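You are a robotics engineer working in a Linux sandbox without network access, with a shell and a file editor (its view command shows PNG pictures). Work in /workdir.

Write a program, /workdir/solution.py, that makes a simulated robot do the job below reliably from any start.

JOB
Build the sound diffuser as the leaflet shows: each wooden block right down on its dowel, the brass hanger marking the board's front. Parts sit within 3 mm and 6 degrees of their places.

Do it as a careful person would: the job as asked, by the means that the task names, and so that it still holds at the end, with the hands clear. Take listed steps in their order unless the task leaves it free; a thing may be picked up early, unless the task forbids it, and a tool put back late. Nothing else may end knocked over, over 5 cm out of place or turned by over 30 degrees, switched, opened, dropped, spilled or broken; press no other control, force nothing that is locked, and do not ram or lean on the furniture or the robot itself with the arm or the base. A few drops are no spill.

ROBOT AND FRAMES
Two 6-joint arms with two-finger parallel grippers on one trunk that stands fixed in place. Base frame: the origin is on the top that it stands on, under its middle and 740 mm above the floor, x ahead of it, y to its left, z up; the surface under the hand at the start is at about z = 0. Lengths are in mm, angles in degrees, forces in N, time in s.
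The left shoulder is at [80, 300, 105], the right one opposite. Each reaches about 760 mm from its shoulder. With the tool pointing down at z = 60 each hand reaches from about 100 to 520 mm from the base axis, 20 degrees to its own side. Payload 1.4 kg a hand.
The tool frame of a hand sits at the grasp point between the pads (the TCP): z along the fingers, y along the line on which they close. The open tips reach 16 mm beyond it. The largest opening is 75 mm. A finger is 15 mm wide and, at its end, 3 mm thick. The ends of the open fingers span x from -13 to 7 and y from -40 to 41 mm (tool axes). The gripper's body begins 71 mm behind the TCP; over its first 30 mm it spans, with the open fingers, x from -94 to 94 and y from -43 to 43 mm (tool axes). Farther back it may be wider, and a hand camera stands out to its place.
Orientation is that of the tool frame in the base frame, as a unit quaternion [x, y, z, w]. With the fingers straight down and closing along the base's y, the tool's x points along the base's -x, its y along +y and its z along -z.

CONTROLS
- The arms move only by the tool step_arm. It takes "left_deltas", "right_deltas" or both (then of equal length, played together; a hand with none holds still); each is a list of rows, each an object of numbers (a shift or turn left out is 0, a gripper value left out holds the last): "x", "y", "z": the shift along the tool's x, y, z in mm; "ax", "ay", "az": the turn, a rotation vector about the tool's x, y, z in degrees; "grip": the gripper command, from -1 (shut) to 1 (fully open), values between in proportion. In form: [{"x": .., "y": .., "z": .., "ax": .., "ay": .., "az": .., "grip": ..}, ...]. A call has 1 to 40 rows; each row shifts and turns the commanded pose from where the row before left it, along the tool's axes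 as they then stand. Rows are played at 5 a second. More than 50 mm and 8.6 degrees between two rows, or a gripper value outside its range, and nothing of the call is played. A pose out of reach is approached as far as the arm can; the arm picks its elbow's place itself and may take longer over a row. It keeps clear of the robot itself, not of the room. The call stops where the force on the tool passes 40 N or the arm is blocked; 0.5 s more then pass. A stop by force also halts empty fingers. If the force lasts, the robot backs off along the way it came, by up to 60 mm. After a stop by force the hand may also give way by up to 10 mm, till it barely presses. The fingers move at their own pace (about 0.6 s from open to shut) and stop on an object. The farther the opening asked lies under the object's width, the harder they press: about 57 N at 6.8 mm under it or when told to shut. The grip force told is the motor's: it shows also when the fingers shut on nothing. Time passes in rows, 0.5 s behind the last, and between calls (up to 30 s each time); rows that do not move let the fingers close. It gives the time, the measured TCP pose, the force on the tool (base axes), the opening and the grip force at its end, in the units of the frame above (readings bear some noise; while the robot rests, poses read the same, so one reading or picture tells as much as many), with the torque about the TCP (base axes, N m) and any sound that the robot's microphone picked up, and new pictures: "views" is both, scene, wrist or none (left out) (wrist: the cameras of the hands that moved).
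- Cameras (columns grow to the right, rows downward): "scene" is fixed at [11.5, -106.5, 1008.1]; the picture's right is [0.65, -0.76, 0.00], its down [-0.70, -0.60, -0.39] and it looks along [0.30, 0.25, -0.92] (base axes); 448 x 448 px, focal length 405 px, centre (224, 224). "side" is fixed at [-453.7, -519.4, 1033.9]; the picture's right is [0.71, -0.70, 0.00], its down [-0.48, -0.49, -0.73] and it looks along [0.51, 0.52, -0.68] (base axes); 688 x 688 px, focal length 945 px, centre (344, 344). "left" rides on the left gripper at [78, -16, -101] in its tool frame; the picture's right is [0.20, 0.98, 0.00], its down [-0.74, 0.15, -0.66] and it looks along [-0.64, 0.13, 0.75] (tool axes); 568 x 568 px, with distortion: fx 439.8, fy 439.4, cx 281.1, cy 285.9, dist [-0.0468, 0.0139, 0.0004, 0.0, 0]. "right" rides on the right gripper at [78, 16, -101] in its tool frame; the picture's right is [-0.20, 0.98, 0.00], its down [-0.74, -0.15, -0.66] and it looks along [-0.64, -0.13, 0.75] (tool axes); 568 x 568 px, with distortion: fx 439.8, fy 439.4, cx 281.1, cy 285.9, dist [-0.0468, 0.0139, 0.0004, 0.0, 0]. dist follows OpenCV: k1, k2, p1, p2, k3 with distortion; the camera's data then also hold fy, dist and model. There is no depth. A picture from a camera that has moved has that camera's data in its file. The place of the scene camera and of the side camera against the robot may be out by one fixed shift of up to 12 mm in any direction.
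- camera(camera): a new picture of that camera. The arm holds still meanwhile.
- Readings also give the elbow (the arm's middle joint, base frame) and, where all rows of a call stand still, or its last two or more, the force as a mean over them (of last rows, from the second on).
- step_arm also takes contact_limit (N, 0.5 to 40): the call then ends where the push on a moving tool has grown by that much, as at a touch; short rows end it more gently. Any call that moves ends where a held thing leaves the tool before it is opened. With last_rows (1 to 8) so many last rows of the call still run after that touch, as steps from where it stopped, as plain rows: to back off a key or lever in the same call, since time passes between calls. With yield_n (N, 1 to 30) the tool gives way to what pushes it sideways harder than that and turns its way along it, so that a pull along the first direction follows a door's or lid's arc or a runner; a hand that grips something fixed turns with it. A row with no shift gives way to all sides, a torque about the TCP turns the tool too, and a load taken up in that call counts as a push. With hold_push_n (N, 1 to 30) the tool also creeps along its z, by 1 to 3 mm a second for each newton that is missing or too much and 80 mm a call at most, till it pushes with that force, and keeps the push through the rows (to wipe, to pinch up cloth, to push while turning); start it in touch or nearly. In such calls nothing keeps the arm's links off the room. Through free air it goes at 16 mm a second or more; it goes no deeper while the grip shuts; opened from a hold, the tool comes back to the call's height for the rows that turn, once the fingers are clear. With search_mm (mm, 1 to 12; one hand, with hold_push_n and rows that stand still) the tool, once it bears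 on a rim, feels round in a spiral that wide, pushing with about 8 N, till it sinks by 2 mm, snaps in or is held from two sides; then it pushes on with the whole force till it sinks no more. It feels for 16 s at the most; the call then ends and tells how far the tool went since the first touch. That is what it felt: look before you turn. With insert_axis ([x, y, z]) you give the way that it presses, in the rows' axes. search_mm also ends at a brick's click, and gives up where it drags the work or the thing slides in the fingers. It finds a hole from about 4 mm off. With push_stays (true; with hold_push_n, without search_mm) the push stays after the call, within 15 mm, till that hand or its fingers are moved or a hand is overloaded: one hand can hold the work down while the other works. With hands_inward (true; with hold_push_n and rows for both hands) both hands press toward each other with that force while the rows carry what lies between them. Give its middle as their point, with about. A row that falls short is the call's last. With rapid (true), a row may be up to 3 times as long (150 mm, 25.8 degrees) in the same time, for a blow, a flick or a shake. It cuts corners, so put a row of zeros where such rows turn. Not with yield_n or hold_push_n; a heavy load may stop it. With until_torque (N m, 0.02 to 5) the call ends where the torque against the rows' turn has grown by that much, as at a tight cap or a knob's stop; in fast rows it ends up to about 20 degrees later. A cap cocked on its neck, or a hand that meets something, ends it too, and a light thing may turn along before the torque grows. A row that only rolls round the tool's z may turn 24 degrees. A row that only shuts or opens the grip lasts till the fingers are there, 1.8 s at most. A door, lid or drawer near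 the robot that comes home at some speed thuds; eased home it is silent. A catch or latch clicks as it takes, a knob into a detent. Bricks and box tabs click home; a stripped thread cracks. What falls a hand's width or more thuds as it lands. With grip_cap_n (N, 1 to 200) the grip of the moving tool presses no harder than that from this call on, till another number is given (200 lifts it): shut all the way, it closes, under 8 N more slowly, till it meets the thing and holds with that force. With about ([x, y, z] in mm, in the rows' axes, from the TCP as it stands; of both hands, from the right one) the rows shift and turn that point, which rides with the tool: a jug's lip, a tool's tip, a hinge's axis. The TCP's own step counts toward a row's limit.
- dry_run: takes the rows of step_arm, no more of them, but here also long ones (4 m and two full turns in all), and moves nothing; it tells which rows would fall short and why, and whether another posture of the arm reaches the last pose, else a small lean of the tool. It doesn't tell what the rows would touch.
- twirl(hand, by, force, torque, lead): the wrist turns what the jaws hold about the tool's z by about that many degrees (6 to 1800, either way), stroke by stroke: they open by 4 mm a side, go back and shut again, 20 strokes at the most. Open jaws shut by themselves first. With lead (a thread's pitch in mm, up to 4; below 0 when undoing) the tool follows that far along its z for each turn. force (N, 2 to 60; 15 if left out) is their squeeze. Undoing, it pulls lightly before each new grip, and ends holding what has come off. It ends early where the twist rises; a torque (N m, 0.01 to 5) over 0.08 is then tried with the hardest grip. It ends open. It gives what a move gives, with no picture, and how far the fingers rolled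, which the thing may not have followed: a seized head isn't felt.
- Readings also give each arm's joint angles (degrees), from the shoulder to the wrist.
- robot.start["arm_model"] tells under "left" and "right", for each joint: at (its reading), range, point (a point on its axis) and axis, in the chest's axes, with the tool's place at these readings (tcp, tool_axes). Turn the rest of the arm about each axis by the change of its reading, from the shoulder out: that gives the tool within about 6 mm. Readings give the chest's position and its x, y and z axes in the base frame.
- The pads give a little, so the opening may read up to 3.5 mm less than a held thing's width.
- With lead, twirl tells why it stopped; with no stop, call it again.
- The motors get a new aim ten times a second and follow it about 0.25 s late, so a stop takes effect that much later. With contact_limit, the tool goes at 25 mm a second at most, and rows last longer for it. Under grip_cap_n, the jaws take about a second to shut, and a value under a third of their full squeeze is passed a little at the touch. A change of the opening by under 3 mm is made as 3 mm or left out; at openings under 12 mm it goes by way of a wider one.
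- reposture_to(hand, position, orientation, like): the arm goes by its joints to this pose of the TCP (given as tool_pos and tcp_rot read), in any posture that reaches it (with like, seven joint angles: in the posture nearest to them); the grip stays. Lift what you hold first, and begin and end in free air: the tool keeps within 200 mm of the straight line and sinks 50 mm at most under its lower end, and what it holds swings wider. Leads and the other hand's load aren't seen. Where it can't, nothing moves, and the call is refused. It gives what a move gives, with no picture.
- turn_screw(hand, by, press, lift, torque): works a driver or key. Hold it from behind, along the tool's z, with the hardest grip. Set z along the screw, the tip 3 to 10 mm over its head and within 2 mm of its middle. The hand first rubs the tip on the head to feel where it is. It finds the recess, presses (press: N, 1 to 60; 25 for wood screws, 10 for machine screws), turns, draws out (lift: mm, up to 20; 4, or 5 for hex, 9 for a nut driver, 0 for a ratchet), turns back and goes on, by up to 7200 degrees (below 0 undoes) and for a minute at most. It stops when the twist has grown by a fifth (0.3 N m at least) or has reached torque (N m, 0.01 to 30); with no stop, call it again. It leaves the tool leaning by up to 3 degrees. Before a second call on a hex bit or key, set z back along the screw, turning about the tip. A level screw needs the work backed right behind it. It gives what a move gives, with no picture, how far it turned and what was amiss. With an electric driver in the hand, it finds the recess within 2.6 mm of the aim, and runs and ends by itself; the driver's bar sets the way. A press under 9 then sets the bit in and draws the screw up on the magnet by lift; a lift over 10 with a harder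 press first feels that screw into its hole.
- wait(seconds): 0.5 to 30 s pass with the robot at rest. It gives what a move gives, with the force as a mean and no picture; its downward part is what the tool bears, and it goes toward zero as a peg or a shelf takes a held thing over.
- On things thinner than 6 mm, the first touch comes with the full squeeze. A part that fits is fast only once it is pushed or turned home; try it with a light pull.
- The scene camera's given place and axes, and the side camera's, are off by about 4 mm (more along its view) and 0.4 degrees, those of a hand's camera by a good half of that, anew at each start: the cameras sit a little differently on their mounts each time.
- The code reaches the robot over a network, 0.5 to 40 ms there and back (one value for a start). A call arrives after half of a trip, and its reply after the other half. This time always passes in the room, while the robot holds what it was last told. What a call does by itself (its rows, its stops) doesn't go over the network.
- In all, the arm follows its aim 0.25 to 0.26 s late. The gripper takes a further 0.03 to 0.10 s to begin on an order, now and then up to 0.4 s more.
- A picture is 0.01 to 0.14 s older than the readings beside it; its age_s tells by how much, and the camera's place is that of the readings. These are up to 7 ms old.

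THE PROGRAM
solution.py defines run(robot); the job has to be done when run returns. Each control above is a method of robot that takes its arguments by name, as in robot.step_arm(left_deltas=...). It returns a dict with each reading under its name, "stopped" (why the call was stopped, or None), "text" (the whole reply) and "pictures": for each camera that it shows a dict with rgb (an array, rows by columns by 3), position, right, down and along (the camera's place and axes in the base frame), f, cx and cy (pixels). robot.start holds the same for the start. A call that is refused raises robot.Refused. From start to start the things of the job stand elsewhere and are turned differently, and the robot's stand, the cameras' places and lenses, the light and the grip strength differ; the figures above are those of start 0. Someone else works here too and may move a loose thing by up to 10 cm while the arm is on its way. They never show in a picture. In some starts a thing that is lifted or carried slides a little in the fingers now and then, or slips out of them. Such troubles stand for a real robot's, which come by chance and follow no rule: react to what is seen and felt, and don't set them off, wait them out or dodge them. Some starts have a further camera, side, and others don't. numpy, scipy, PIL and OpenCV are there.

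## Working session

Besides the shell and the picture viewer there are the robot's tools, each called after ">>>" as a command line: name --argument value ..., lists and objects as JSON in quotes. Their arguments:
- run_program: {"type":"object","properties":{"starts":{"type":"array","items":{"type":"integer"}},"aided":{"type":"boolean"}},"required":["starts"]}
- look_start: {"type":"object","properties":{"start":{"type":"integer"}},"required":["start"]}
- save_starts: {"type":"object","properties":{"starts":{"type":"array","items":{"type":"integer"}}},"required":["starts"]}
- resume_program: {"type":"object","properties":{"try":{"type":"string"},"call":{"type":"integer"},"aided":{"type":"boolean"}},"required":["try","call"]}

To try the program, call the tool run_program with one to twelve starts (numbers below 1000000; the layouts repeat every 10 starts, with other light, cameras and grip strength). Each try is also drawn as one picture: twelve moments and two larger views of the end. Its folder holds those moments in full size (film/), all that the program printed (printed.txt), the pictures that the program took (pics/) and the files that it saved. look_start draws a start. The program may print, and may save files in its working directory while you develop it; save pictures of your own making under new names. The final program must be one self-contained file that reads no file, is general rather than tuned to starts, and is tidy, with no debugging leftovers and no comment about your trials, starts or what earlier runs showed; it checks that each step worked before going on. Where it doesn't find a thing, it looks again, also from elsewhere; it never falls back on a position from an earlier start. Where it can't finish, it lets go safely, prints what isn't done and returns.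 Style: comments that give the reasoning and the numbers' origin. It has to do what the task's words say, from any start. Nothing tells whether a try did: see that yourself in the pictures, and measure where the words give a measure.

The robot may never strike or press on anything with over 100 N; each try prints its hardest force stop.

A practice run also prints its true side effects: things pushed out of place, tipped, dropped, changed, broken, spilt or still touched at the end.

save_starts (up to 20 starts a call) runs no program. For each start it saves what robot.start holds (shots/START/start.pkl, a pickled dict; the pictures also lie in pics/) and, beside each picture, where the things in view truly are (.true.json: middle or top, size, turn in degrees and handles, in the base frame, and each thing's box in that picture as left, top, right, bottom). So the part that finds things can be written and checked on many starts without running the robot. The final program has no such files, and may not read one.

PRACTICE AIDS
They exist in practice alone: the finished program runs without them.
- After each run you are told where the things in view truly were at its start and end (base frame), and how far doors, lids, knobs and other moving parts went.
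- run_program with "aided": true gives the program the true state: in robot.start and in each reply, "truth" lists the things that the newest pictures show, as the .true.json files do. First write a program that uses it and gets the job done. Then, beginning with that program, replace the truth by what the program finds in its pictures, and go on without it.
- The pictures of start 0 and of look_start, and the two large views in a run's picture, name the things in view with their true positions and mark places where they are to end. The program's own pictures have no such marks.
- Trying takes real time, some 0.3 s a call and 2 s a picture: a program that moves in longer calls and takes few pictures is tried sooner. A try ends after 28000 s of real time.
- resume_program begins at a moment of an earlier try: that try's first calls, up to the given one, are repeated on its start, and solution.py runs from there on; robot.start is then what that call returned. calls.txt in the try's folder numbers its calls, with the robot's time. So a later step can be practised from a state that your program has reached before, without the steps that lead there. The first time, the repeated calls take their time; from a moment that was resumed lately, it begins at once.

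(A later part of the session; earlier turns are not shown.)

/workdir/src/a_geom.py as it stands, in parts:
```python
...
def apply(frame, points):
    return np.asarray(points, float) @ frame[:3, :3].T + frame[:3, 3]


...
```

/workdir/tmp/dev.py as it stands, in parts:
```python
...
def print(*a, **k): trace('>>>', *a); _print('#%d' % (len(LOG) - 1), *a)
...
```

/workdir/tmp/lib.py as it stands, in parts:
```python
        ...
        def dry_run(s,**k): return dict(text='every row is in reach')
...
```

>>> run_program --starts '[302,303,304,305,306,307,308,309,310,311,312,313]'

```text
start 302: the program ran to its end; ended at 575 s after 471 calls; force stops 0; side effects: none; picture: runs/018_start302/film.png
truly, at the start (base frame, mm): diffuser board middle [376.0, 98.0, 16.0], turned -95.0 degrees; white diffuser block middle [260.0, 233.0, 13.0], turned -91.0 degrees; white diffuser block middle [160.0, 62.0, 13.0], turned -158.0 degrees; white diffuser block middle [178.0, 196.0, 13.0], turned -52.0 degrees; red diffuser block middle [153.0, -9.0, 24.0], turned -90.0 degrees; white diffuser block middle [315.0, 221.0, 13.0], turned -87.0 degrees; red diffuser block middle [320.0, -36.0, 24.0], turned -104.0 degrees; blue diffuser block middle [331.0, 274.0, 34.0], turned -99.0 degrees; red diffuser block middle [297.0, -120.0, 24.0], turned -67.0 degrees; blue diffuser block middle [396.0, 236.0, 34.0], turned -97.0 degrees; black diffuser block middle [375.0, -66.0, 45.0], turned -87.0 degrees; blue diffuser block middle [441.0, 320.0, 34.0], turned -124.0 degrees; black diffuser block middle [385.0, -163.0, 45.0], turned -113.0 degrees; blue diffuser block middle [460.0, 238.0, 34.0], turned -87.0 degrees; black diffuser block middle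 [437.0, -102.0, 45.0], turned -104.0 degrees; orange knob middle [415.0, 410.0, 9.0], turned -180.0 degrees
truly, at the end (base frame, mm): diffuser board middle [376.0, 98.0, 16.0], turned -95.0 degrees; white diffuser block middle [368.0, 80.0, 31.0], turned -95.0 degrees; white diffuser block middle [334.0, 119.0, 31.0], turned -95.0 degrees; white diffuser block middle [410.0, 149.0, 31.0], turned 175.0 degrees; red diffuser block middle [329.0, 47.0, 42.0], turned -4.0 degrees; white diffuser block middle [437.0, 39.0, 31.0], turned 86.0 degrees; red diffuser block middle [443.0, 111.0, 42.0], turned -95.0 degrees; blue diffuser block middle [407.0, 114.0, 52.0], turned 175.0 degrees; red diffuser block middle [374.0, 153.0, 42.0], turned -4.0 degrees; blue diffuser block middle [365.0, 44.0, 52.0], turned -95.0 degrees; black diffuser block middle [401.0, 41.0, 63.0], turned -4.0 degrees; blue diffuser block middle [332.0, 83.0, 52.0], turned 86.0 degrees; black diffuser block middle [371.0, 116.0, 63.0], turned -4.0 degrees; blue diffuser block middle [440.0, 74.0, 52.0], turned -95.0 degrees; black diffuser block middle [446.0, 146.0, 63.0], turned -95.0 degrees; white piano key middle [307.0, 371.0, 8.0], turned -91.0 degrees
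#383 Looking again: the block slipped out of the fingers
#471 Done: every block is on its dowel.

start 303: the program ran to its end; ended at 489 s after 414 calls; force stops 0; side effects: none; picture: runs/018_start303/film.png
truly, at the start (base frame, mm): diffuser board middle [311.0, 87.0, 16.0], turned -93.0 degrees; white diffuser block middle [207.0, 224.0, 13.0], turned -88.0 degrees; white diffuser block middle [160.0, -4.0, 13.0], turned -110.0 degrees; white diffuser block middle [114.0, 155.0, 13.0], turned -128.0 degrees; red diffuser block middle [161.0, -72.0, 24.0], turned -74.0 degrees; white diffuser block middle [265.0, 232.0, 13.0], turned -79.0 degrees; red diffuser block middle [303.0, -53.0, 24.0], turned -97.0 degrees; blue diffuser block middle [328.0, 313.0, 34.0], turned -98.0 degrees; red diffuser block middle [311.0, -162.0, 24.0], turned -99.0 degrees; blue diffuser block middle [388.0, 211.0, 34.0], turned -99.0 degrees; black diffuser block middle [380.0, -37.0, 45.0], turned -97.0 degrees; blue diffuser block middle [428.0, 306.0, 34.0], turned -67.0 degrees; black diffuser block middle [384.0, -151.0, 45.0], turned -86.0 degrees; blue diffuser block middle [443.0, 211.0, 34.0], turned -86.0 degrees; black diffuser block middle [458.0, 20.0, 45.0], turned -100.0 degrees; orange knob middle [415.0, 410.0, 9.0], turned -180.0 degrees
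truly, at the end (base frame, mm): diffuser board middle [311.0, 87.0, 16.0], turned -93.0 degrees; white diffuser block middle [303.0, 69.0, 31.0], turned -93.0 degrees; white diffuser block middle [268.0, 108.0, 31.0], turned -3.0 degrees; white diffuser block middle [373.0, 29.0, 31.0], turned -94.0 degrees; red diffuser block middle [264.0, 35.0, 42.0], turned -3.0 degrees; white diffuser block middle [343.0, 140.0, 31.0], turned 177.0 degrees; red diffuser block middle [377.0, 101.0, 42.0], turned 177.0 degrees; blue diffuser block middle [266.0, 71.0, 52.0], turned 87.0 degrees; red diffuser block middle [307.0, 142.0, 42.0], turned -4.0 degrees; blue diffuser block middle [300.0, 33.0, 52.0], turned -94.0 degrees; black diffuser block middle [337.0, 31.0, 63.0], turned -94.0 degrees; blue diffuser block middle [341.0, 103.0, 52.0], turned -94.0 degrees; black diffuser block middle [305.0, 105.0, 63.0], turned -4.0 degrees; blue diffuser block middle [375.0, 65.0, 52.0], turned -93.0 degrees; black diffuser block middle [379.0, 137.0, 63.0], turned -93.0 degrees; white piano key middle [304.0, 422.0, 8.0], turned -89.0 degrees
#104 Looking again: the hand met something on the way down
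#414 Done: every block is on its dowel.

start 304: the program ran to its end; ended at 476 s after 434 calls; force stops 0; side effects: none; picture: runs/018_start304/film.png
truly, at the start (base frame, mm): diffuser board middle [349.0, 94.0, 16.0], turned -89.0 degrees; white diffuser block middle [227.0, 212.0, 13.0], turned -83.0 degrees; white diffuser block middle [215.0, -39.0, 13.0], turned -90.0 degrees; white diffuser block middle [237.0, 306.0, 13.0], turned -77.0 degrees; red diffuser block middle [150.0, -73.0, 24.0], turned -95.0 degrees; white diffuser block middle [283.0, 222.0, 13.0], turned -81.0 degrees; red diffuser block middle [311.0, -51.0, 24.0], turned -85.0 degrees; blue diffuser block middle [314.0, 297.0, 34.0], turned -86.0 degrees; red diffuser block middle [272.0, -125.0, 24.0], turned -99.0 degrees; blue diffuser block middle [404.0, 227.0, 34.0], turned -90.0 degrees; black diffuser block middle [383.0, -54.0, 45.0], turned -70.0 degrees; blue diffuser block middle [418.0, 289.0, 34.0], turned -69.0 degrees; black diffuser block middle [395.0, -138.0, 45.0], turned -64.0 degrees; blue diffuser block middle [459.0, 231.0, 34.0], turned -89.0 degrees; black diffuser block middle [453.0, -31.0, 45.0], turned -125.0 degrees; orange knob middle [415.0, 410.0, 9.0], turned -180.0 degrees
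truly, at the end (base frame, mm): diffuser board middle [349.0, 94.0, 16.0], turned -89.0 degrees; white diffuser block middle [305.0, 112.0, 31.0], turned -89.0 degrees; white diffuser block middle [377.0, 149.0, 31.0], turned -179.0 degrees; white diffuser block middle [342.0, 76.0, 31.0], turned -89.0 degrees; red diffuser block middle [306.0, 39.0, 42.0], turned -90.0 degrees; white diffuser block middle [415.0, 41.0, 31.0], turned -90.0 degrees; red diffuser block middle [414.0, 113.0, 42.0], turned -90.0 degrees; blue diffuser block middle [378.0, 113.0, 52.0], turned -89.0 degrees; red diffuser block middle [341.0, 149.0, 42.0], turned 1.0 degrees; blue diffuser block middle [306.0, 75.0, 52.0], turned -179.0 degrees; black diffuser block middle [379.0, 40.0, 63.0], turned 1.0 degrees; blue diffuser block middle [414.0, 77.0, 52.0], turned -89.0 degrees; black diffuser block middle [414.0, 149.0, 63.0], turned 0.0 degrees; blue diffuser block middle [342.0, 40.0, 52.0], turned -89.0 degrees; black diffuser block middle [341.0, 112.0, 63.0], turned -89.0 degrees; white piano key middle [304.0, 422.0, 8.0], turned -89.0 degrees
#184 Looking again: the blue block is not where it was
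#434 Done: every block is on its dowel.

start 305: the program ran to its end; ended at 497 s after 431 calls; force stops 0; side effects: none; picture: runs/018_start305/film.png
truly, at the start (base frame, mm): diffuser board middle [363.0, 38.0, 16.0], turned -90.0 degrees; white diffuser block middle [203.0, 132.0, 13.0], turned -123.0 degrees; white diffuser block middle [241.0, -108.0, 13.0], turned -94.0 degrees; white diffuser block middle [197.0, 225.0, 13.0], turned -64.0 degrees; red diffuser block middle [134.0, -48.0, 24.0], turned -57.0 degrees; white diffuser block middle [303.0, 178.0, 13.0], turned -91.0 degrees; red diffuser block middle [221.0, 8.0, 24.0], turned 31.0 degrees; blue diffuser block middle [300.0, 234.0, 34.0], turned -82.0 degrees; red diffuser block middle [320.0, -103.0, 24.0], turned -66.0 degrees; blue diffuser block middle [373.0, 170.0, 34.0], turned -88.0 degrees; black diffuser block middle [384.0, -98.0, 45.0], turned -78.0 degrees; blue diffuser block middle [408.0, 264.0, 34.0], turned -121.0 degrees; black diffuser block middle [381.0, -208.0, 45.0], turned -71.0 degrees; blue diffuser block middle [462.0, 204.0, 34.0], turned -87.0 degrees; black diffuser block middle [452.0, -138.0, 45.0], turned -84.0 degrees; orange knob middle [415.0, 360.0, 9.0], turned -180.0 degrees
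truly, at the end (base frame, mm): diffuser board middle [363.0, 38.0, 16.0], turned -90.0 degrees; white diffuser block middle [356.0, 20.0, 31.0], turned 1.0 degrees; white diffuser block middle [392.0, 92.0, 31.0], turned -180.0 degrees; white diffuser block middle [320.0, 56.0, 31.0], turned -90.0 degrees; red diffuser block middle [356.0, 93.0, 42.0], turned 90.0 degrees; white diffuser block middle [428.0, -16.0, 31.0], turned -90.0 degrees; red diffuser block middle [319.0, -16.0, 42.0], turned 0.0 degrees; blue diffuser block middle [356.0, -17.0, 52.0], turned 180.0 degrees; red diffuser block middle [428.0, 56.0, 42.0], turned -91.0 degrees; blue diffuser block middle [428.0, 20.0, 52.0], turned 0.0 degrees; black diffuser block middle [428.0, 92.0, 63.0], turned -1.0 degrees; blue diffuser block middle [320.0, 20.0, 52.0], turned 90.0 degrees; black diffuser block middle [356.0, 56.0, 63.0], turned -90.0 degrees; blue diffuser block middle [392.0, 56.0, 52.0], turned -90.0 degrees; black diffuser block middle [392.0, -16.0, 63.0], turned -90.0 degrees; white piano key middle [304.0, 372.0, 8.0], turned -89.0 degrees
#431 Done: every block is on its dowel.

start 306: the program ran to its end; ended at 592 s after 444 calls; force stops 0; side effects: none; picture: runs/018_start306/film.png
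truly, at the start (base frame, mm): diffuser board middle [288.0, 48.0, 16.0], turned -86.0 degrees; white diffuser block middle [140.0, 154.0, 13.0], turned -79.0 degrees; white diffuser block middle [129.0, -23.0, 13.0], turned -113.0 degrees; white diffuser block middle [192.0, 237.0, 13.0], turned -92.0 degrees; red diffuser block middle [96.0, -83.0, 24.0], turned -83.0 degrees; white diffuser block middle [207.0, 180.0, 13.0], turned -114.0 degrees; red diffuser block middle [252.0, -105.0, 24.0], turned -67.0 degrees; blue diffuser block middle [279.0, 250.0, 34.0], turned -71.0 degrees; red diffuser block middle [344.0, -160.0, 24.0], turned -93.0 degrees; blue diffuser block middle [329.0, 187.0, 34.0], turned -93.0 degrees; black diffuser block middle [343.0, -100.0, 45.0], turned -33.0 degrees; blue diffuser block middle [344.0, 271.0, 34.0], turned -105.0 degrees; black diffuser block middle [406.0, -168.0, 45.0], turned -79.0 degrees; blue diffuser block middle [426.0, 86.0, 34.0], turned -80.0 degrees; black diffuser block middle [412.0, -80.0, 45.0], turned -73.0 degrees; orange knob middle [365.0, 360.0, 9.0], turned -180.0 degrees
truly, at the end (base frame, mm): diffuser board middle [288.0, 48.0, 16.0], turned -86.0 degrees; white diffuser block middle [244.0, 63.0, 31.0], turned 95.0 degrees; white diffuser block middle [282.0, 29.0, 31.0], turned -86.0 degrees; white diffuser block middle [357.0, -2.0, 31.0], turned -177.0 degrees; red diffuser block middle [248.0, -9.0, 42.0], turned 4.0 degrees; white diffuser block middle [314.0, 104.0, 31.0], turned -87.0 degrees; red diffuser block middle [352.0, 70.0, 42.0], turned 4.0 degrees; blue diffuser block middle [354.0, 34.0, 52.0], turned -177.0 degrees; red diffuser block middle [277.0, 102.0, 42.0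], turned -176.0 degrees; blue diffuser block middle [284.0, -7.0, 52.0], turned -176.0 degrees; black diffuser block middle [321.0, -4.0, 63.0], turned -87.0 degrees; blue diffuser block middle [246.0, 27.0, 52.0], turned 94.0 degrees; black diffuser block middle [350.0, 107.0, 63.0], turned -86.0 degrees; blue diffuser block middle [316.0, 68.0, 52.0], turned -87.0 degrees; black diffuser block middle [280.0, 66.0, 63.0], turned -86.0 degrees; white piano key middle [254.0, 372.0, 8.0], turned -89.0 degrees
#444 Done: every block is on its dowel.

start 307: the program ran to its end; ended at 449 s after 409 calls; force stops 0; side effects: none; picture: runs/018_start307/film.png
truly, at the start (base frame, mm): diffuser board middle [379.0, 83.0, 16.0], turned -96.0 degrees; white diffuser block middle [210.0, 231.0, 13.0], turned -107.0 degrees; white diffuser block middle [312.0, -107.0, 13.0], turned -92.0 degrees; white diffuser block middle [157.0, 164.0, 13.0], turned -63.0 degrees; red diffuser block middle [126.0, -37.0, 24.0], turned -54.0 degrees; white diffuser block middle [234.0, 96.0, 13.0], turned -96.0 degrees; red diffuser block middle [311.0, -41.0, 24.0], turned -90.0 degrees; blue diffuser block middle [310.0, 313.0, 34.0], turned -85.0 degrees; red diffuser block middle [329.0, -166.0, 24.0], turned -127.0 degrees; blue diffuser block middle [369.0, 222.0, 34.0], turned -81.0 degrees; black diffuser block middle [383.0, -54.0, 45.0], turned -91.0 degrees; blue diffuser block middle [411.0, 306.0, 34.0], turned -88.0 degrees; black diffuser block middle [423.0, -145.0, 45.0], turned -74.0 degrees; blue diffuser block middle [479.0, 250.0, 34.0], turned -77.0 degrees; black diffuser block middle [466.0, -59.0, 45.0], turned -103.0 degrees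; orange knob middle [415.0, 410.0, 9.0], turned -180.0 degrees
truly, at the end (base frame, mm): diffuser board middle [379.0, 83.0, 16.0], turned -96.0 degrees; white diffuser block middle [337.0, 105.0, 31.0], turned -6.0 degrees; white diffuser block middle [439.0, 23.0, 31.0], turned -96.0 degrees; white diffuser block middle [370.0, 65.0, 31.0], turned -95.0 degrees; red diffuser block middle [331.0, 32.0, 42.0], turned -5.0 degrees; white diffuser block middle [413.0, 134.0, 31.0], turned -95.0 degrees; red diffuser block middle [377.0, 138.0, 42.0], turned -95.0 degrees; blue diffuser block middle [410.0, 98.0, 52.0], turned -96.0 degrees; red diffuser block middle [446.0, 95.0, 42.0], turned -96.0 degrees; blue diffuser block middle [367.0, 30.0, 52.0], turned -95.0 degrees; black diffuser block middle [403.0, 25.0, 63.0], turned -95.0 degrees; blue diffuser block middle [334.0, 69.0, 52.0], turned 175.0 degrees; black diffuser block middle [374.0, 101.0, 63.0], turned -6.0 degrees; blue diffuser block middle [442.0, 59.0, 52.0], turned -95.0 degrees; black diffuser block middle [450.0, 130.0, 63.0], turned -96.0 degrees; white piano key middle [307.0, 371.0, 8.0], turned -91.0 degrees
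#409 Done: every block is on its dowel.

start 308: the program ran to its end; ended at 510 s after 452 calls; force stops 0; side effects: none; picture: runs/018_start308/film.png
truly, at the start (base frame, mm): diffuser board middle [296.0, 41.0, 16.0], turned -86.0 degrees; white diffuser block middle [200.0, 180.0, 13.0], turned -103.0 degrees; white diffuser block middle [249.0, -120.0, 13.0], turned -81.0 degrees; white diffuser block middle [265.0, 188.0, 13.0], turned -80.0 degrees; red diffuser block middle [126.0, -76.0, 24.0], turned -113.0 degrees; white diffuser block middle [371.0, 176.0, 13.0], turned 109.0 degrees; red diffuser block middle [319.0, -105.0, 24.0], turned -20.0 degrees; blue diffuser block middle [323.0, 236.0, 34.0], turned -104.0 degrees; red diffuser block middle [367.0, -184.0, 24.0], turned -58.0 degrees; blue diffuser block middle [464.0, 97.0, 34.0], turned -95.0 degrees; black diffuser block middle [389.0, -105.0, 45.0], turned -106.0 degrees; blue diffuser block middle [414.0, 247.0, 34.0], turned -97.0 degrees; black diffuser block middle [449.0, -163.0, 45.0], turned -115.0 degrees; blue diffuser block middle [438.0, 171.0, 34.0], turned 111.0 degrees; black diffuser block middle [488.0, -37.0, 45.0], turned -108.0 degrees; orange knob middle [415.0, 360.0, 9.0], turned -180.0 degrees
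truly, at the end (base frame, mm): diffuser board middle [296.0, 41.0, 16.0], turned -86.0 degrees; white diffuser block middle [252.0, 55.0, 31.0], turned -86.0 degrees; white diffuser block middle [291.0, 22.0, 31.0], turned -86.0 degrees; white diffuser block middle [322.0, 97.0, 31.0], turned -176.0 degrees; red diffuser block middle [257.0, -17.0, 42.0], turned -87.0 degrees; white diffuser block middle [365.0, -9.0, 31.0], turned 94.0 degrees; red diffuser block middle [360.0, 63.0, 42.0], turned 95.0 degrees; blue diffuser block middle [255.0, 19.0, 52.0], turned 91.0 degrees; red diffuser block middle [285.0, 95.0, 42.0], turned -86.0 degrees; blue diffuser block middle [293.0, -14.0, 52.0], turned -176.0 degrees; black diffuser block middle [288.0, 58.0, 63.0], turned -175.0 degrees; blue diffuser block middle [324.0, 61.0, 52.0], turned -86.0 degrees; black diffuser block middle [330.0, -11.0, 63.0], turned -176.0 degrees; blue diffuser block middle [363.0, 28.0, 52.0], turned 93.0 degrees; black diffuser block middle [358.0, 100.0, 63.0], turned -175.0 degrees; white piano key middle [309.0, 423.0, 8.0], turned -90.0 degrees
#30 Looking again: the white block is not where it was
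#452 Done: every block is on its dowel.

start 309: the program ran to its end; ended at 524 s after 408 calls; force stops 0; side effects: none; picture: runs/018_start309/film.png
truly, at the start (base frame, mm): diffuser board middle [366.0, 84.0, 16.0], turned -87.0 degrees; white diffuser block middle [248.0, 236.0, 13.0], turned -96.0 degrees; white diffuser block middle [210.0, -14.0, 13.0], turned -72.0 degrees; white diffuser block middle [118.0, 167.0, 13.0], turned -52.0 degrees; red diffuser block middle [128.0, -52.0, 24.0], turned -75.0 degrees; white diffuser block middle [214.0, 164.0, 13.0], turned -99.0 degrees; red diffuser block middle [181.0, 89.0, 24.0], turned -60.0 degrees; blue diffuser block middle [328.0, 288.0, 34.0], turned -84.0 degrees; red diffuser block middle [305.0, -150.0, 24.0], turned -86.0 degrees; blue diffuser block middle [391.0, 225.0, 34.0], turned -100.0 degrees; black diffuser block middle [390.0, -48.0, 45.0], turned -96.0 degrees; blue diffuser block middle [420.0, 332.0, 34.0], turned -117.0 degrees; black diffuser block middle [493.0, -116.0, 45.0], turned -105.0 degrees; blue diffuser block middle [449.0, 272.0, 34.0], turned -79.0 degrees; black diffuser block middle [371.0, -103.0, 45.0], turned -82.0 degrees; orange knob middle [415.0, 410.0, 9.0], turned -180.0 degrees
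truly, at the end (base frame, mm): diffuser board middle [366.0, 84.0, 16.0], turned -87.0 degrees; white diffuser block middle [392.0, 140.0, 31.0], turned -177.0 degrees; white diffuser block middle [360.0, 66.0, 31.0], turned 3.0 degrees; white diffuser block middle [434.0, 33.0, 31.0], turned -87.0 degrees; red diffuser block middle [326.0, 28.0, 42.0], turned -87.0 degrees; white diffuser block middle [322.0, 101.0, 31.0], turned 3.0 degrees; red diffuser block middle [430.0, 106.0, 42.0], turned -87.0 degrees; blue diffuser block middle [362.0, 30.0, 52.0], turned -87.0 degrees; red diffuser block middle [356.0, 139.0, 42.0], turned -87.0 degrees; blue diffuser block middle [432.0, 70.0, 52.0], turned 3.0 degrees; black diffuser block middle [398.0, 32.0, 63.0], turned 4.0 degrees; blue diffuser block middle [324.0, 64.0, 52.0], turned 92.0 degrees; black diffuser block middle [358.0, 102.0, 63.0], turned 3.0 degrees; blue diffuser block middle [395.0, 104.0, 52.0], turned -87.0 degrees; black diffuser block middle [428.0, 142.0, 63.0], turned -177.0 degrees; white piano key middle [307.0, 371.0, 8.0], turned -91.0 degrees
#365 Looking again: the black block is not where it was
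#408 Done: every block is on its dowel.

start 310: the program ran to its end; ended at 77 s after 80 calls; force stops 0; side effects: none; picture: runs/018_start310/film.png
truly, at the start (base frame, mm): diffuser board middle [327.0, 102.0, 16.0], turned -92.0 degrees; white diffuser block middle [221.0, 234.0, 13.0], turned -77.0 degrees; white diffuser block middle [321.0, -105.0, 13.0], turned -80.0 degrees; white diffuser block middle [146.0, 224.0, 13.0], turned -73.0 degrees; red diffuser block middle [159.0, -12.0, 24.0], turned -94.0 degrees; white diffuser block middle [315.0, 224.0, 13.0], turned -93.0 degrees; red diffuser block middle [312.0, -30.0, 24.0], turned -108.0 degrees; blue diffuser block middle [299.0, 285.0, 34.0], turned -76.0 degrees; red diffuser block middle [181.0, -68.0, 24.0], turned -93.0 degrees; blue diffuser block middle [385.0, 221.0, 34.0], turned -90.0 degrees; black diffuser block middle [376.0, -47.0, 45.0], turned -111.0 degrees; blue diffuser block middle [412.0, 322.0, 34.0], turned -63.0 degrees; black diffuser block middle [387.0, -121.0, 45.0], turned -110.0 degrees; blue diffuser block middle [448.0, 246.0, 34.0], turned -81.0 degrees; black diffuser block middle [455.0, -70.0, 45.0], turned -78.0 degrees; orange knob middle [415.0, 410.0, 9.0], turned -180.0 degrees
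truly, at the end (base frame, mm): diffuser board middle [327.0, 102.0, 16.0], turned -92.0 degrees; white diffuser block middle [319.0, 84.0, 31.0], turned -93.0 degrees; white diffuser block middle [321.0, -105.0, 13.0], turned -80.0 degrees; white diffuser block middle [146.0, 224.0, 13.0], turned -73.0 degrees; red diffuser block middle [159.0, -12.0, 24.0], turned -94.0 degrees; white diffuser block middle [315.0, 224.0, 13.0], turned -93.0 degrees; red diffuser block middle [312.0, -30.0, 24.0], turned -108.0 degrees; blue diffuser block middle [299.0, 285.0, 34.0], turned -76.0 degrees; red diffuser block middle [181.0, -68.0, 24.0], turned -93.0 degrees; blue diffuser block middle [385.0, 221.0, 34.0], turned -90.0 degrees; black diffuser block middle [376.0, -47.0, 45.0], turned -111.0 degrees; blue diffuser block middle [412.0, 322.0, 34.0], turned -63.0 degrees; black diffuser block middle [387.0, -121.0, 45.0], turned -110.0 degrees; blue diffuser block middle [448.0, 246.0, 34.0], turned -81.0 degrees; black diffuser block middle [455.0, -70.0, 45.0], turned -78.0 degrees; white piano key middle [307.0, 371.0, 8.0], turned -91.0 degrees
#56 Looking again: the hand met something on the way down
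#58 Looking again: there is no free way
#60 Looking again: there is no free way
#62 Looking again: there is no free way
#64 Looking again: there is no free way
#66 Looking again: there is no free way
#68 Looking again: there is no free way
#70 Looking again: there is no free way
#72 Looking again: there is no free way
#74 Clearing the hands: there is no free way
#76 Clearing the hands: there is no free way
#78 Clearing the hands: there is no free way
#80 Clearing the hands: there is no free way
#80 Not done: blocks still to be placed: 3 white, 3 red, 4 blue, 3 black

start 311: the program ran to its end; ended at 495 s after 413 calls; force stops 0; side effects: none; picture: runs/018_start311/film.png
truly, at the start (base frame, mm): diffuser board middle [368.0, 74.0, 16.0], turned -96.0 degrees; white diffuser block middle [222.0, 121.0, 13.0], turned -65.0 degrees; white diffuser block middle [138.0, 47.0, 13.0], turned -126.0 degrees; white diffuser block middle [184.0, 249.0, 13.0], turned -100.0 degrees; red diffuser block middle [167.0, -32.0, 24.0], turned -110.0 degrees; white diffuser block middle [275.0, 210.0, 13.0], turned -65.0 degrees; red diffuser block middle [332.0, -57.0, 24.0], turned -94.0 degrees; blue diffuser block middle [320.0, 290.0, 34.0], turned -78.0 degrees; red diffuser block middle [262.0, -119.0, 24.0], turned -64.0 degrees; blue diffuser block middle [378.0, 226.0, 34.0], turned -106.0 degrees; black diffuser block middle [400.0, -63.0, 45.0], turned -95.0 degrees; blue diffuser block middle [447.0, 287.0, 34.0], turned -112.0 degrees; black diffuser block middle [385.0, -124.0, 45.0], turned -79.0 degrees; blue diffuser block middle [455.0, 221.0, 34.0], turned -92.0 degrees; black diffuser block middle [456.0, -105.0, 45.0],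 turned -91.0 degrees; orange knob middle [415.0, 410.0, 9.0], turned -180.0 degrees
truly, at the end (base frame, mm): diffuser board middle [368.0, 74.0, 16.0], turned -96.0 degrees; white diffuser block middle [359.0, 57.0, 31.0], turned -6.0 degrees; white diffuser block middle [427.0, 13.0, 31.0], turned 174.0 degrees; white diffuser block middle [403.0, 125.0, 31.0], turned -96.0 degrees; red diffuser block middle [319.0, 25.0, 42.0], turned -6.0 degrees; white diffuser block middle [327.0, 97.0, 31.0], turned -6.0 degrees; red diffuser block middle [367.0, 129.0, 42.0], turned -95.0 degrees; blue diffuser block middle [399.0, 89.0, 52.0], turned -96.0 degrees; red diffuser block middle [435.0, 85.0, 42.0], turned -6.0 degrees; blue diffuser block middle [355.0, 21.0, 52.0], turned -96.0 degrees; black diffuser block middle [439.0, 121.0, 63.0], turned -96.0 degrees; blue diffuser block middle [323.0, 61.0, 52.0], turned 174.0 degrees; black diffuser block middle [391.0, 17.0, 63.0], turned -96.0 degrees; blue diffuser block middle [431.0, 49.0, 52.0], turned -96.0 degrees; black diffuser block middle [363.0, 93.0, 63.0], turned -5.0 degrees; white piano key middle [304.0, 422.0, 8.0], turned -89.0 degrees
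#299 Looking again: the black block is not where it was
#413 Done: every block is on its dowel.

start 312: the program ran to its end; ended at 451 s after 384 calls; force stops 0; side effects: none; picture: runs/018_start312/film.png
truly, at the start (base frame, mm): diffuser board middle [376.0, 98.0, 16.0], turned -95.0 degrees; white diffuser block middle [260.0, 233.0, 13.0], turned -91.0 degrees; white diffuser block middle [160.0, 62.0, 13.0], turned -158.0 degrees; white diffuser block middle [178.0, 196.0, 13.0], turned -52.0 degrees; red diffuser block middle [153.0, -9.0, 24.0], turned -90.0 degrees; white diffuser block middle [315.0, 221.0, 13.0], turned -87.0 degrees; red diffuser block middle [320.0, -36.0, 24.0], turned -104.0 degrees; blue diffuser block middle [331.0, 274.0, 34.0], turned -99.0 degrees; red diffuser block middle [297.0, -120.0, 24.0], turned -67.0 degrees; blue diffuser block middle [396.0, 236.0, 34.0], turned -97.0 degrees; black diffuser block middle [375.0, -66.0, 45.0], turned -87.0 degrees; blue diffuser block middle [441.0, 320.0, 34.0], turned -124.0 degrees; black diffuser block middle [385.0, -163.0, 45.0], turned -113.0 degrees; blue diffuser block middle [460.0, 238.0, 34.0], turned -87.0 degrees; black diffuser block middle [437.0, -102.0, 45.0], turned -104.0 degrees; orange knob middle [415.0, 410.0, 9.0], turned -180.0 degrees
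truly, at the end (base frame, mm): diffuser board middle [376.0, 98.0, 16.0], turned -95.0 degrees; white diffuser block middle [410.0, 150.0, 31.0], turned -5.0 degrees; white diffuser block middle [368.0, 80.0, 31.0], turned 176.0 degrees; white diffuser block middle [335.0, 119.0, 31.0], turned 85.0 degrees; red diffuser block middle [329.0, 47.0, 42.0], turned 86.0 degrees; white diffuser block middle [437.0, 38.0, 31.0], turned 85.0 degrees; red diffuser block middle [443.0, 110.0, 42.0], turned -95.0 degrees; blue diffuser block middle [440.0, 74.0, 52.0], turned 175.0 degrees; red diffuser block middle [374.0, 153.0, 42.0], turned -5.0 degrees; blue diffuser block middle [407.0, 114.0, 52.0], turned -95.0 degrees; black diffuser block middle [401.0, 41.0, 63.0], turned -5.0 degrees; blue diffuser block middle [332.0, 83.0, 52.0], turned 85.0 degrees; black diffuser block middle [371.0, 117.0, 63.0], turned -95.0 degrees; blue diffuser block middle [365.0, 44.0, 52.0], turned -94.0 degrees; black diffuser block middle [446.0, 146.0, 63.0], turned -95.0 degrees; white piano key middle [304.0, 422.0, 8.0], turned -89.0 degrees
#384 Done: every block is on its dowel.

start 313: the program ran to its end; ended at 492 s after 424 calls; force stops 0; side effects: none; picture: runs/018_start313/film.png
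truly, at the start (base frame, mm): diffuser board middle [311.0, 87.0, 16.0], turned -93.0 degrees; white diffuser block middle [207.0, 224.0, 13.0], turned -88.0 degrees; white diffuser block middle [160.0, -4.0, 13.0], turned -110.0 degrees; white diffuser block middle [114.0, 155.0, 13.0], turned -128.0 degrees; red diffuser block middle [161.0, -72.0, 24.0], turned -74.0 degrees; white diffuser block middle [265.0, 232.0, 13.0], turned -79.0 degrees; red diffuser block middle [303.0, -53.0, 24.0], turned -97.0 degrees; blue diffuser block middle [328.0, 313.0, 34.0], turned -98.0 degrees; red diffuser block middle [311.0, -162.0, 24.0], turned -99.0 degrees; blue diffuser block middle [388.0, 211.0, 34.0], turned -99.0 degrees; black diffuser block middle [380.0, -37.0, 45.0], turned -97.0 degrees; blue diffuser block middle [428.0, 306.0, 34.0], turned -67.0 degrees; black diffuser block middle [384.0, -151.0, 45.0], turned -86.0 degrees; blue diffuser block middle [443.0, 211.0, 34.0], turned -86.0 degrees; black diffuser block middle [458.0, 20.0, 45.0], turned -100.0 degrees; orange knob middle [415.0, 410.0, 9.0], turned -180.0 degrees
truly, at the end (base frame, mm): diffuser board middle [311.0, 87.0, 16.0], turned -93.0 degrees; white diffuser block middle [269.0, 108.0, 31.0], turned -3.0 degrees; white diffuser block middle [303.0, 69.0, 31.0], turned -3.0 degrees; white diffuser block middle [343.0, 139.0, 31.0], turned -94.0 degrees; red diffuser block middle [264.0, 35.0, 42.0], turned -93.0 degrees; white diffuser block middle [373.0, 28.0, 31.0], turned 176.0 degrees; red diffuser block middle [377.0, 101.0, 42.0], turned -94.0 degrees; blue diffuser block middle [341.0, 103.0, 52.0], turned 176.0 degrees; red diffuser block middle [307.0, 142.0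, 42.0], turned 176.0 degrees; blue diffuser block middle [300.0, 33.0, 52.0], turned -94.0 degrees; black diffuser block middle [337.0, 31.0, 63.0], turned -94.0 degrees; blue diffuser block middle [266.0, 71.0, 52.0], turned 176.0 degrees; black diffuser block middle [305.0, 106.0, 63.0], turned -4.0 degrees; blue diffuser block middle [375.0, 65.0, 52.0], turned -94.0 degrees; black diffuser block middle [379.0, 137.0, 63.0], turned -94.0 degrees; white piano key middle [304.0, 422.0, 8.0], turned -89.0 degrees
#168 Looking again: the board is not seen where it was
#424 Done: every block is on its dowel.
```

```bash
cd /workdir; awk '/#4[5-9] /{p=1} /#62 /{p=0} p' runs/018_start310/trace.txt | cut -c1-250; python3 - <<'E'
import pickle
L=pickle.load(open('runs/018_start310/log.pkl','rb'))
for n in range(46,60):
    r=L[n][2]
    if L[n][0]=='dry_run': print(n,r['text'][:500])
    elif L[n][0]=='step_arm': print(n,r['stopped'],r['left_joint angles'],r['left_tcp_rot'],[{k:round(v,1) for k,v in x.items()} for x in list(L[n][1].values())[0]][:3])
E
```

```text
  #45 t65.7 l n1 [315.7  82.9  41.2] F [1.3 0.3 1.7] w 46.2   
  #46 t66.8 l n3 [315.8  82.7  67.9] F [ 4.  -2.1  0.4] w 46.2   
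  #47 look 557 0.83 fits 1 jump [ 0.8  0.1 -0.8  0.  -0.1  0.1]
     anchor white(2, 2) ax[-0.2  0.1 10. ] stray hk 66 0.84 [ 0.1 -0.   0.1 -0.5 -1.  -0.9]
MOVE white[158. 230.  13.] left lean 0 lift 36 ease 13 9 (1, 0) w35 cpu 1.2 dry 0/2
  #51 t71.4 l n12 [145.  222.   64.4] F [1.  0.6 1.4] w 50.2   
  #52 look 105 0.75 fits 1 jump [ 0.1 -0.2  1.1 -0.1 -0.  -0. ]
     anchor white[157. 230.  13.] 52 0.65 [-0.8 -0.2  0.   0.  -0.   0.1]
  #53 check _737/0.78 d62/0.94 d81/0.86 d81/0.90 u49/0.93 u0/0.00 u65/0.89 u82/0.92 i24/0.79 i66/0.85 i0/0.00 a111/0.84 a111/0.88 a100/0.90 [ 0.1 -0.1  0.1]
  #54 t72.9 l n2 [144.4 222.4  46.7] F [0.1 0.2 1.7] w 50.2   
  #55 t74.0 l n2 [143.9 222.   36.4] F [1.  1.4 0.8] w 50.2 {'contact_limit': 18.0}  ['left hand out of reach, approached as far as the arm can']
  #56 t74.8 l n1 [143.9 222.   36.4] F [-0.9  0.4  0.7] w 50.2   ['left hand out of reach, approached as far as the arm can']
>>> Looking again: the hand met something on the way down
>>> Looking again: there is no free way
>>> Looking again: there is no free way
>>> Looking again: there is no free way
>>> Looking again: there is no free way
>>> Looking again: there is no free way
>>> Looking again: there is no free way
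>>> Looking again: there is no free way
>>> Looking again: there is no free way
>>> Clearing the hands: there is no free way
>>> Clearing the hands: there is no free way
>>> Clearing the hands: there is no free way
>>> Clearing the hands: there is no free way
>>> Not done: blocks still to be placed: 3 white, 3 red, 4 blue, 3 black
46 None [37.2, 17.7, 0.0, 96.3, 61.1, 93.1, 38.9] [-0.016, 0.999, -0.005, 0.05] [{'x': -0.9, 'y': -0.1, 'z': -8.6, 'ax': 0.0, 'ay': -0.0, 'az': -0.0}, {'x': -1.9, 'y': -0.3, 'z': -17.1, 'ax': 0.0, 'ay': -0.0, 'az': -0.0}, {'x': -0.9, 'y': -0.1, 'z': -8.6, 'ax': 0.0, 'ay': -0.0, 'az': -0.0}]
48 every row is in reach
49 every row is in reach
50 every row is in reach
51 None [24.9, -29.8, 0.0, 140.4, 69.3, 89.1, 47.3] [-0.194, 0.981, -0.006, -0.004] [{'x': -1.2, 'y': -0.1, 'z': -11.2, 'ax': 0.0, 'ay': -0.0, 'az': -0.0}, {'x': -2.4, 'y': -0.2, 'z': -22.3, 'ax': 0.0, 'ay': -0.0, 'az': -0.0}, {'x': 6.1, 'y': 10.9, 'z': -24.3, 'ax': -0.1, 'ay': 0.4, 'az': -1.3}]
54 None [24.9, -28.6, 0.0, 143.9, 65.1, 89.2, 47.7] [-0.198, 0.98, -0.004, -0.007] [{'x': 0.2, 'y': 0.4, 'z': 8.7, 'ax': -0.2, 'ay': 0.1, 'az': -0.1}, {'x': 0.2, 'y': 0.4, 'z': 8.7, 'ax': -0.2, 'ay': 0.1, 'az': -0.1}]
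55 None [25.0, -28.1, 0.0, 146.1, 62.4, 89.1, 47.9] [-0.198, 0.98, -0.004, -0.007] [{'x': -0.0, 'y': 0.1, 'z': 10.8, 'ax': -0.0, 'ay': -0.0, 'az': 0.1}, {'x': -0.0, 'y': 0.1, 'z': 10.8, 'ax': -0.0, 'ay': -0.0, 'az': 0.1}]
56 None [25.0, -28.1, 0.0, 146.1, 62.4, 89.1, 47.9] [-0.198, 0.98, -0.004, -0.007] [{'x': 0.5, 'y': -0.3, 'z': -11.3, 'ax': -0.0, 'ay': 0.0, 'az': -0.0}]
57 left hand would fall short: row 1, 2, 3, 4 (row 1: the arm would meet the robot's body; short by 20.0 mm and 0.0 degrees; another posture of the arm reaches the last pose)
58 left hand would fall short: row 1, 2, 3, 4 (row 1: the arm would meet the robot's body; short by 20.0 mm and 0.0 degrees; another posture of the arm reaches the last pose)
59 left hand would fall short: row 1, 2, 3, 4 (row 1: the arm would meet the robot's body; short by 20.0 mm and 0.0 degrees; another posture of the arm reaches the last pose)
```

```bash
cd /workdir; awk '/#9[5-9] /{p=1} /#11[5-9] /{p=0} p' runs/018_start303/trace.txt | cut -c1-250; echo; awk '/#15[5-9] /{p=1} /#18[5-9] /{p=0} p' runs/018_start313/trace.txt | cut -c1-250
```

```text
  #97 t131.1 l n26 [284.1 395.5 154.5] F [-1.3 -1.  -0.9] w 46.4   
  #99 t136.9 r n26 [109.2 157.8  70.6] F [-0.8  2.3  1. ] w 49.9   
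  #100 look 130 0.76 fits 1 jump [ 1.2 -1.3 -1.6 -0.2  0.1 -0.1]
     anchor white[114. 159.  13.] 52 0.73 [-0.8  1.   0.   0.  -0.   0.7]
  #101 check _820/0.68 d81/0.86 d81/0.83 d31/0.88 u96/0.88 u96/0.88 u96/0.87 u91/0.85 i0/0.00 a111/0.91 a111/0.82 a111/0.85 [ 0.  -0.1 -0.1]
  #102 t138.4 r n2 [108.5 158.6  53. ] F [0.6 3.4 1. ] w 49.9   
  #103 t139.8 r n2 [107.4 160.3  39. ] F [0.7 8.6 1.8] w 49.9 {'contact_limit': 18.0}  ['right hand out of reach, approached as far as the arm can']
  #104 t140.5 r n1 [107.5 160.   42.7] F [-0.4 -4.4 -1.6] w 49.9   
>>> Looking again: the hand met something on the way down
  #106 t146.8 r n28 [ 281.4 -399.4  154.9] F [ 1.6 -0.5  0.9] w 49.9   
  #107 check _820/0.68 d81/0.86 d81/0.86 d81/0.80 u96/0.88 u96/0.90 u96/0.86 u91/0.85 i66/0.67 a111/0.91 a111/0.82 a111/0.87 [ 0.1 -0.1 -0.1]
MOVE white[114. 159.  13.] left lean 8 lift 36 ease 13 7 (0, 3) w35 cpu 0.6 dry 0/2
  #111 t155.0 l n32 [120.  161.   64.5] F [ 0.5 -2.3  2.2] w 50.2   
  #112 look 52 0.85 fits 1 jump [-0.   0.2  0.6 -0.1 -0.   0. ]
     anchor white[114. 159.  13.] 52 0.85 [ 0.1 -0.3 -0.  -0.   0.  -0.7]
  #113 check _819/0.68 d81/0.88 d81/0.87 d81/0.80 u96/0.89 u96/0.91 u96/0.87 u91/0.83 i0/0.00 a111/0.89 a111/0.83 a111/0.84 [ 0.  -0.1 -0. ]
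  #114 t156.6 l n2 [117.7 162.2  48.4] F [0.6 1.3 0.3] w 50.2   

  #158 t194.4 l n13 [276.3 401.4 155.1] F [0.3 0.4 0. ] w 46.1   
  #160 t196.9 r n10 [ 307.8 -155.6   89.5] F [ 0.3 -0.9  1.9] w 49.9   
  #161 look 158 0.80 fits 1 jump [ 1.7  0.3  0.8  0.4 -0.2  0. ]
     anchor red[ 317. -164.   24.] 81 0.85 [ 1.3 -1.5  0.  -0.1  0.1  0.5]
  #162 check _958/0.73 d0/0.00 u96/0.92 u96/0.89 u96/0.84 u89/0.90 a0/0.00 a111/0.71 a111/0.70 [-0.4  0.  -0.2]
  #163 t198.5 r n2 [ 306.8 -159.4   71.3] F [0.  0.6 0.8] w 49.9   
  #164 t199.9 r n2 [ 305.5 -158.3   49.8] F [ 0.8 -0.6  0.5] w 49.9 {'contact_limit': 18.0}  
  #165 t201.3 r n1 [ 306.1 -157.4   50. ] F [ 0.5 -0.4  2. ] w 34.1   
  #167 t207.3 r n27 [303.3 140.  101.8] F [ 7.  10.2  3.8] w 34.1   
  #168 look 417 0.62 fits 1 jump [ 1.3  0.4 -2.2 -0.4  0.2 -0. ] load 41 0.91 [ 4.7 -0.2 24.6 -0.1 24.7  0. ]
>>> Looking again: the board is not seen where it was
  #169 t208.8 r n1 [304.5 141.4 113.5] F [ -4.9 -10.7  -5.6] w 34.1   
  #171 t214.8 r n27 [ 277.1 -399.1  153.3] F [ 2.2 -1.3  1.6] w 33.9   
  #172 check _959/0.73 u96/0.92 u96/0.90 u96/0.85 u89/0.89 a111/0.85 a111/0.71 a111/0.73 [-0.3  0.5 -0.2]
  #175 t221.7 r n28 [156.3  39.3  75.3] F [0.6 2.6 1.9] w 33.9   
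  #176 look 238 0.82 fits 1 jump [-0.6 -2.6  1.8  0.2 -0.   0.2] load 43 0.94 [ 4.3 -0.2 26.9 -0.3 22.   0. ]
  #177 t223.2 r n2 [151.   39.3  58.4] F [0.3 0.2 1. ] w 33.9   
  #178 t224.1 r n2 [150.8  40.5  55.5] F [0.6 0.7 7.1] w 33.9   
     press (4, 12) True [ 0.2 -1.   3.4 -0.1  0.1  0.3] [ 0.   0.1  0.5 -0.1  0.   0.1]
  #179 t225.0 r n1 [150.   40.8  55.5] F [0.2 0.4 1.6] w 46.1   
  #180 t225.9 r n2 [149.8  39.3  76.1] F [-0.3  0.2 -1.5] w 46.1   
  #181 look 300 0.79 fits 1 jump [ 1.  -0.4 -0.8  0.  -0.1 -0.1]
     anchor red[162.  39.  24.] 81 0.72 [ 2.3 -0.8  0.2  0.   0.   0.5]
  #183 t231.8 r n25 [ 275.7 -400.7  154.3] F [1.2 0.  0.4] w 46.1   
  #184 check _958/0.73 u96/0.90 u96/0.89 u96/0.84 u89/0.92 a111/0.86 a111/0.69 a111/0.75 d81/0.80 [-0.   0.3  0.1]
MOVE red[162.  39.  24.] left lean 8 lift 36 ease 15 14 (2, 0) w35 cpu 2.2 dry 0/2
```

```bash
cd /workdir; cat > solution.py <<'E'
import numpy as np, itertools
from scipy.spatial.transform import Rotation as R
def run(robot):
    s=robot.start; q=R.from_quat(s['left_tcp_rot']); print(s['left_tool_pos'], s['left_joint angles'])
    def rows(d,n=1):
        v=q.inv().apply(d); return [dict(x=float(v[0]),y=float(v[1]),z=float(v[2]))]*n
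    def dry(r): return robot.dry_run(left_deltas=r)['text'].replace('left hand would fall short','short').replace("the arm would meet the robot's body",'body').replace('another posture of the arm reaches the last pose','alt')[:110]
    print('zero',dry([dict(x=0.)]))
    for d in [(1,0,0),(-1,0,0),(0,1,0),(0,-1,0),(0,0,1),(0,0,-1),(.7,-.3,.7)]:
        for m in (1,3,10,30):
            print(d,m,dry(rows(np.array(d)*m)))
    for k in ('ax','ay','az'):
        for a in (-8,8): print(k,a,dry([{k:a}]))
E
python3 - <<'E'
import pickle,glob,numpy as np
L=pickle.load(open('/workdir/runs/018_start310/log.pkl','rb'))
m=L[0][2]['arm_model']['left']; print(m['range'],m['at'],m['point'][:2])
for d in sorted(glob.glob('/workdir/runs/01[6-8]_start*')):
    L=pickle.load(open(d+'/log.pkl','rb'))
    best=max(((r['left_joint angles'][3],n,r['left_tool_pos'],r['left_joint angles']) for n,(k,kw,r) in enumerate(L) if k=='step_arm'))
    oor=[n for n,(k,kw,r) in enumerate(L) if k=='step_arm' and 'out of reach' in r['text']]
    if best[0]>140 or oor: print(d[-12:],best,oor)
E
```

```text
[[-148.0, 173.0], [-88.0, 118.0], [0.0, 0.0], [2.0, 175.0], [-88.0, 88.0], [2.0, 178.0], [-118.0, 118.0]] [0.37, 25.57, 0.0, 76.13, 79.39, 89.65, 0.45] [[60.0, 300.0, -40.9], [80.0, 299.8, 0.0]]
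016_start100 (148.1, 54, [143.6, 222.3, 25.4], [25.1, -26.8, 0.0, 148.1, 59.5, 89.2, 47.6]) []
016_start101 (146.2, 56, [183.4, 256.5, 26.3], [26.3, -26.0, 0.0, 146.2, 60.6, 80.9, -72.9]) []
016_start102 (143.8, 56, [183.4, 201.7, 26.5], [45.4, -21.9, 0.0, 143.8, 60.5, 81.6, -97.4]) []
016_start103 (144.2, 74, [119.6, 162.1, 25.9], [72.3, -22.2, 0.0, 144.2, 54.5, 82.8, -54.9]) []
016_start104 (140.5, 36, [234.4, 306.0, 25.8], [-3.9, -16.1, 0.0, 140.5, 47.4, 90.2, 8.5]) []
016_start105 (145.0, 79, [194.5, 220.3, 28.3], [24.1, -24.5, 0.0, 145.0, 52.3, 95.6, 51.5]) []
016_start106 (145.9, 109, [194.9, 238.8, 26.2], [19.2, -25.7, 0.0, 145.9, 63.2, 99.5, 109.4]) []
016_start107 (142.5, 36, [162.1, 170.8, 25.2], [58.5, -19.2, 0.0, 142.5, 59.3, 81.7, -94.5]) []
016_start109 (146.4, 98, [111.9, 155.0, 29.1], [62.8, -27.7, 0.0, 146.4, 60.5, 97.9, 100.8]) []
016_start110 (147.8, 56, [143.6, 222.4, 26.4], [25.2, -26.9, 0.0, 147.8, 59.7, 89.1, 46.8]) []
016_start111 (146.9, 98, [182.6, 255.4, 25.4], [16.4, -27.2, 0.0, 146.9, 61.9, 72.6, -82.9]) []
017_start200 (148.2, 55, [143.2, 221.2, 25.3], [25.0, -26.9, 0.0, 148.2, 59.3, 88.6, 47.3]) []
017_start201 (146.3, 77, [182.3, 256.4, 26.3], [26.4, -26.3, 0.0, 146.3, 60.8, 80.9, -73.0]) []
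017_start202 (143.5, 59, [183.9, 200.2, 25.9], [45.4, -21.0, 0.0, 143.5, 60.3, 81.4, -97.3]) []
017_start203 (143.4, 98, [118.2, 160.4, 28.5], [72.6, -21.9, 0.0, 143.4, 55.2, 82.4, -54.9]) []
017_start204 (140.7, 75, [234.5, 305.5, 24.6], [-3.4, -15.9, 0.0, 140.7, 47.0, 90.5, 8.4]) []
017_start205 (145.4, 94, [193.7, 220.5, 27.4], [24.2, -24.8, 0.0, 145.4, 52.2, 95.8, 52.0]) []
017_start206 (147.0, 99, [193.8, 240.0, 22.1], [18.7, -25.8, 0.0, 147.0, 62.3, 99.3, 109.7]) []
017_start207 (141.9, 36, [162.4, 170.3, 28.8], [58.0, -19.7, 0.0, 141.9, 60.1, 81.3, -95.0]) []
017_start208 (143.6, 51, [147.3, 169.8, 26.6], [58.2, -21.5, 0.0, 143.6, 50.6, 83.8, -32.8]) []
017_start209 (145.8, 100, [116.4, 158.1, 30.0], [75.1, -26.9, 0.0, 145.8, 55.4, 82.4, -67.6]) []
017_start210 (145.4, 56, [143.9, 223.8, 27.1], [19.3, -19.2, 0.0, 145.4, 60.8, 84.5, 40.4]) []
017_start211 (146.8, 75, [182.2, 247.1, 25.9], [13.1, -26.9, 0.0, 146.8, 63.6, 96.9, 94.1]) []
018_start302 (143.9, 36, [181.4, 200.9, 24.8], [46.0, -21.4, 0.0, 143.9, 60.3, 81.6, -96.7]) []
018_start303 (144.0, 116, [117.8, 161.6, 27.5], [72.9, -22.6, 0.0, 144.0, 54.9, 82.8, -54.4]) [103]
018_start304 (140.7, 54, [234.4, 307.2, 26.8], [-4.0, -16.8, 0.0, 140.7, 47.3, 90.3, 7.6]) []
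018_start305 (145.0, 78, [194.8, 219.9, 27.8], [23.9, -24.2, 0.0, 145.0, 52.1, 95.5, 51.4]) []
018_start306 (145.8, 102, [195.2, 238.4, 26.2], [19.7, -25.4, 0.0, 145.8, 63.2, 99.7, 110.0]) []
018_start307 (142.2, 57, [155.5, 165.9, 26.9], [47.3, -19.4, 0.0, 142.2, 56.3, 97.6, 75.7]) []
018_start310 (146.1, 56, [143.9, 222.0, 36.4], [25.0, -28.1, 0.0, 146.1, 62.4, 89.1, 47.9]) [55, 56]
018_start311 (146.8, 56, [182.4, 257.1, 25.3], [26.3, -26.7, 0.0, 146.8, 60.3, 81.0, -73.2]) []
018_start312 (143.5, 76, [182.4, 200.6, 27.6], [45.5, -21.8, 0.0, 143.5, 60.9, 81.3, -97.2]) []
018_start313 (144.0, 57, [116.4, 161.0, 26.7], [72.7, -22.2, 0.0, 144.0, 54.8, 82.1, -54.7]) []
```

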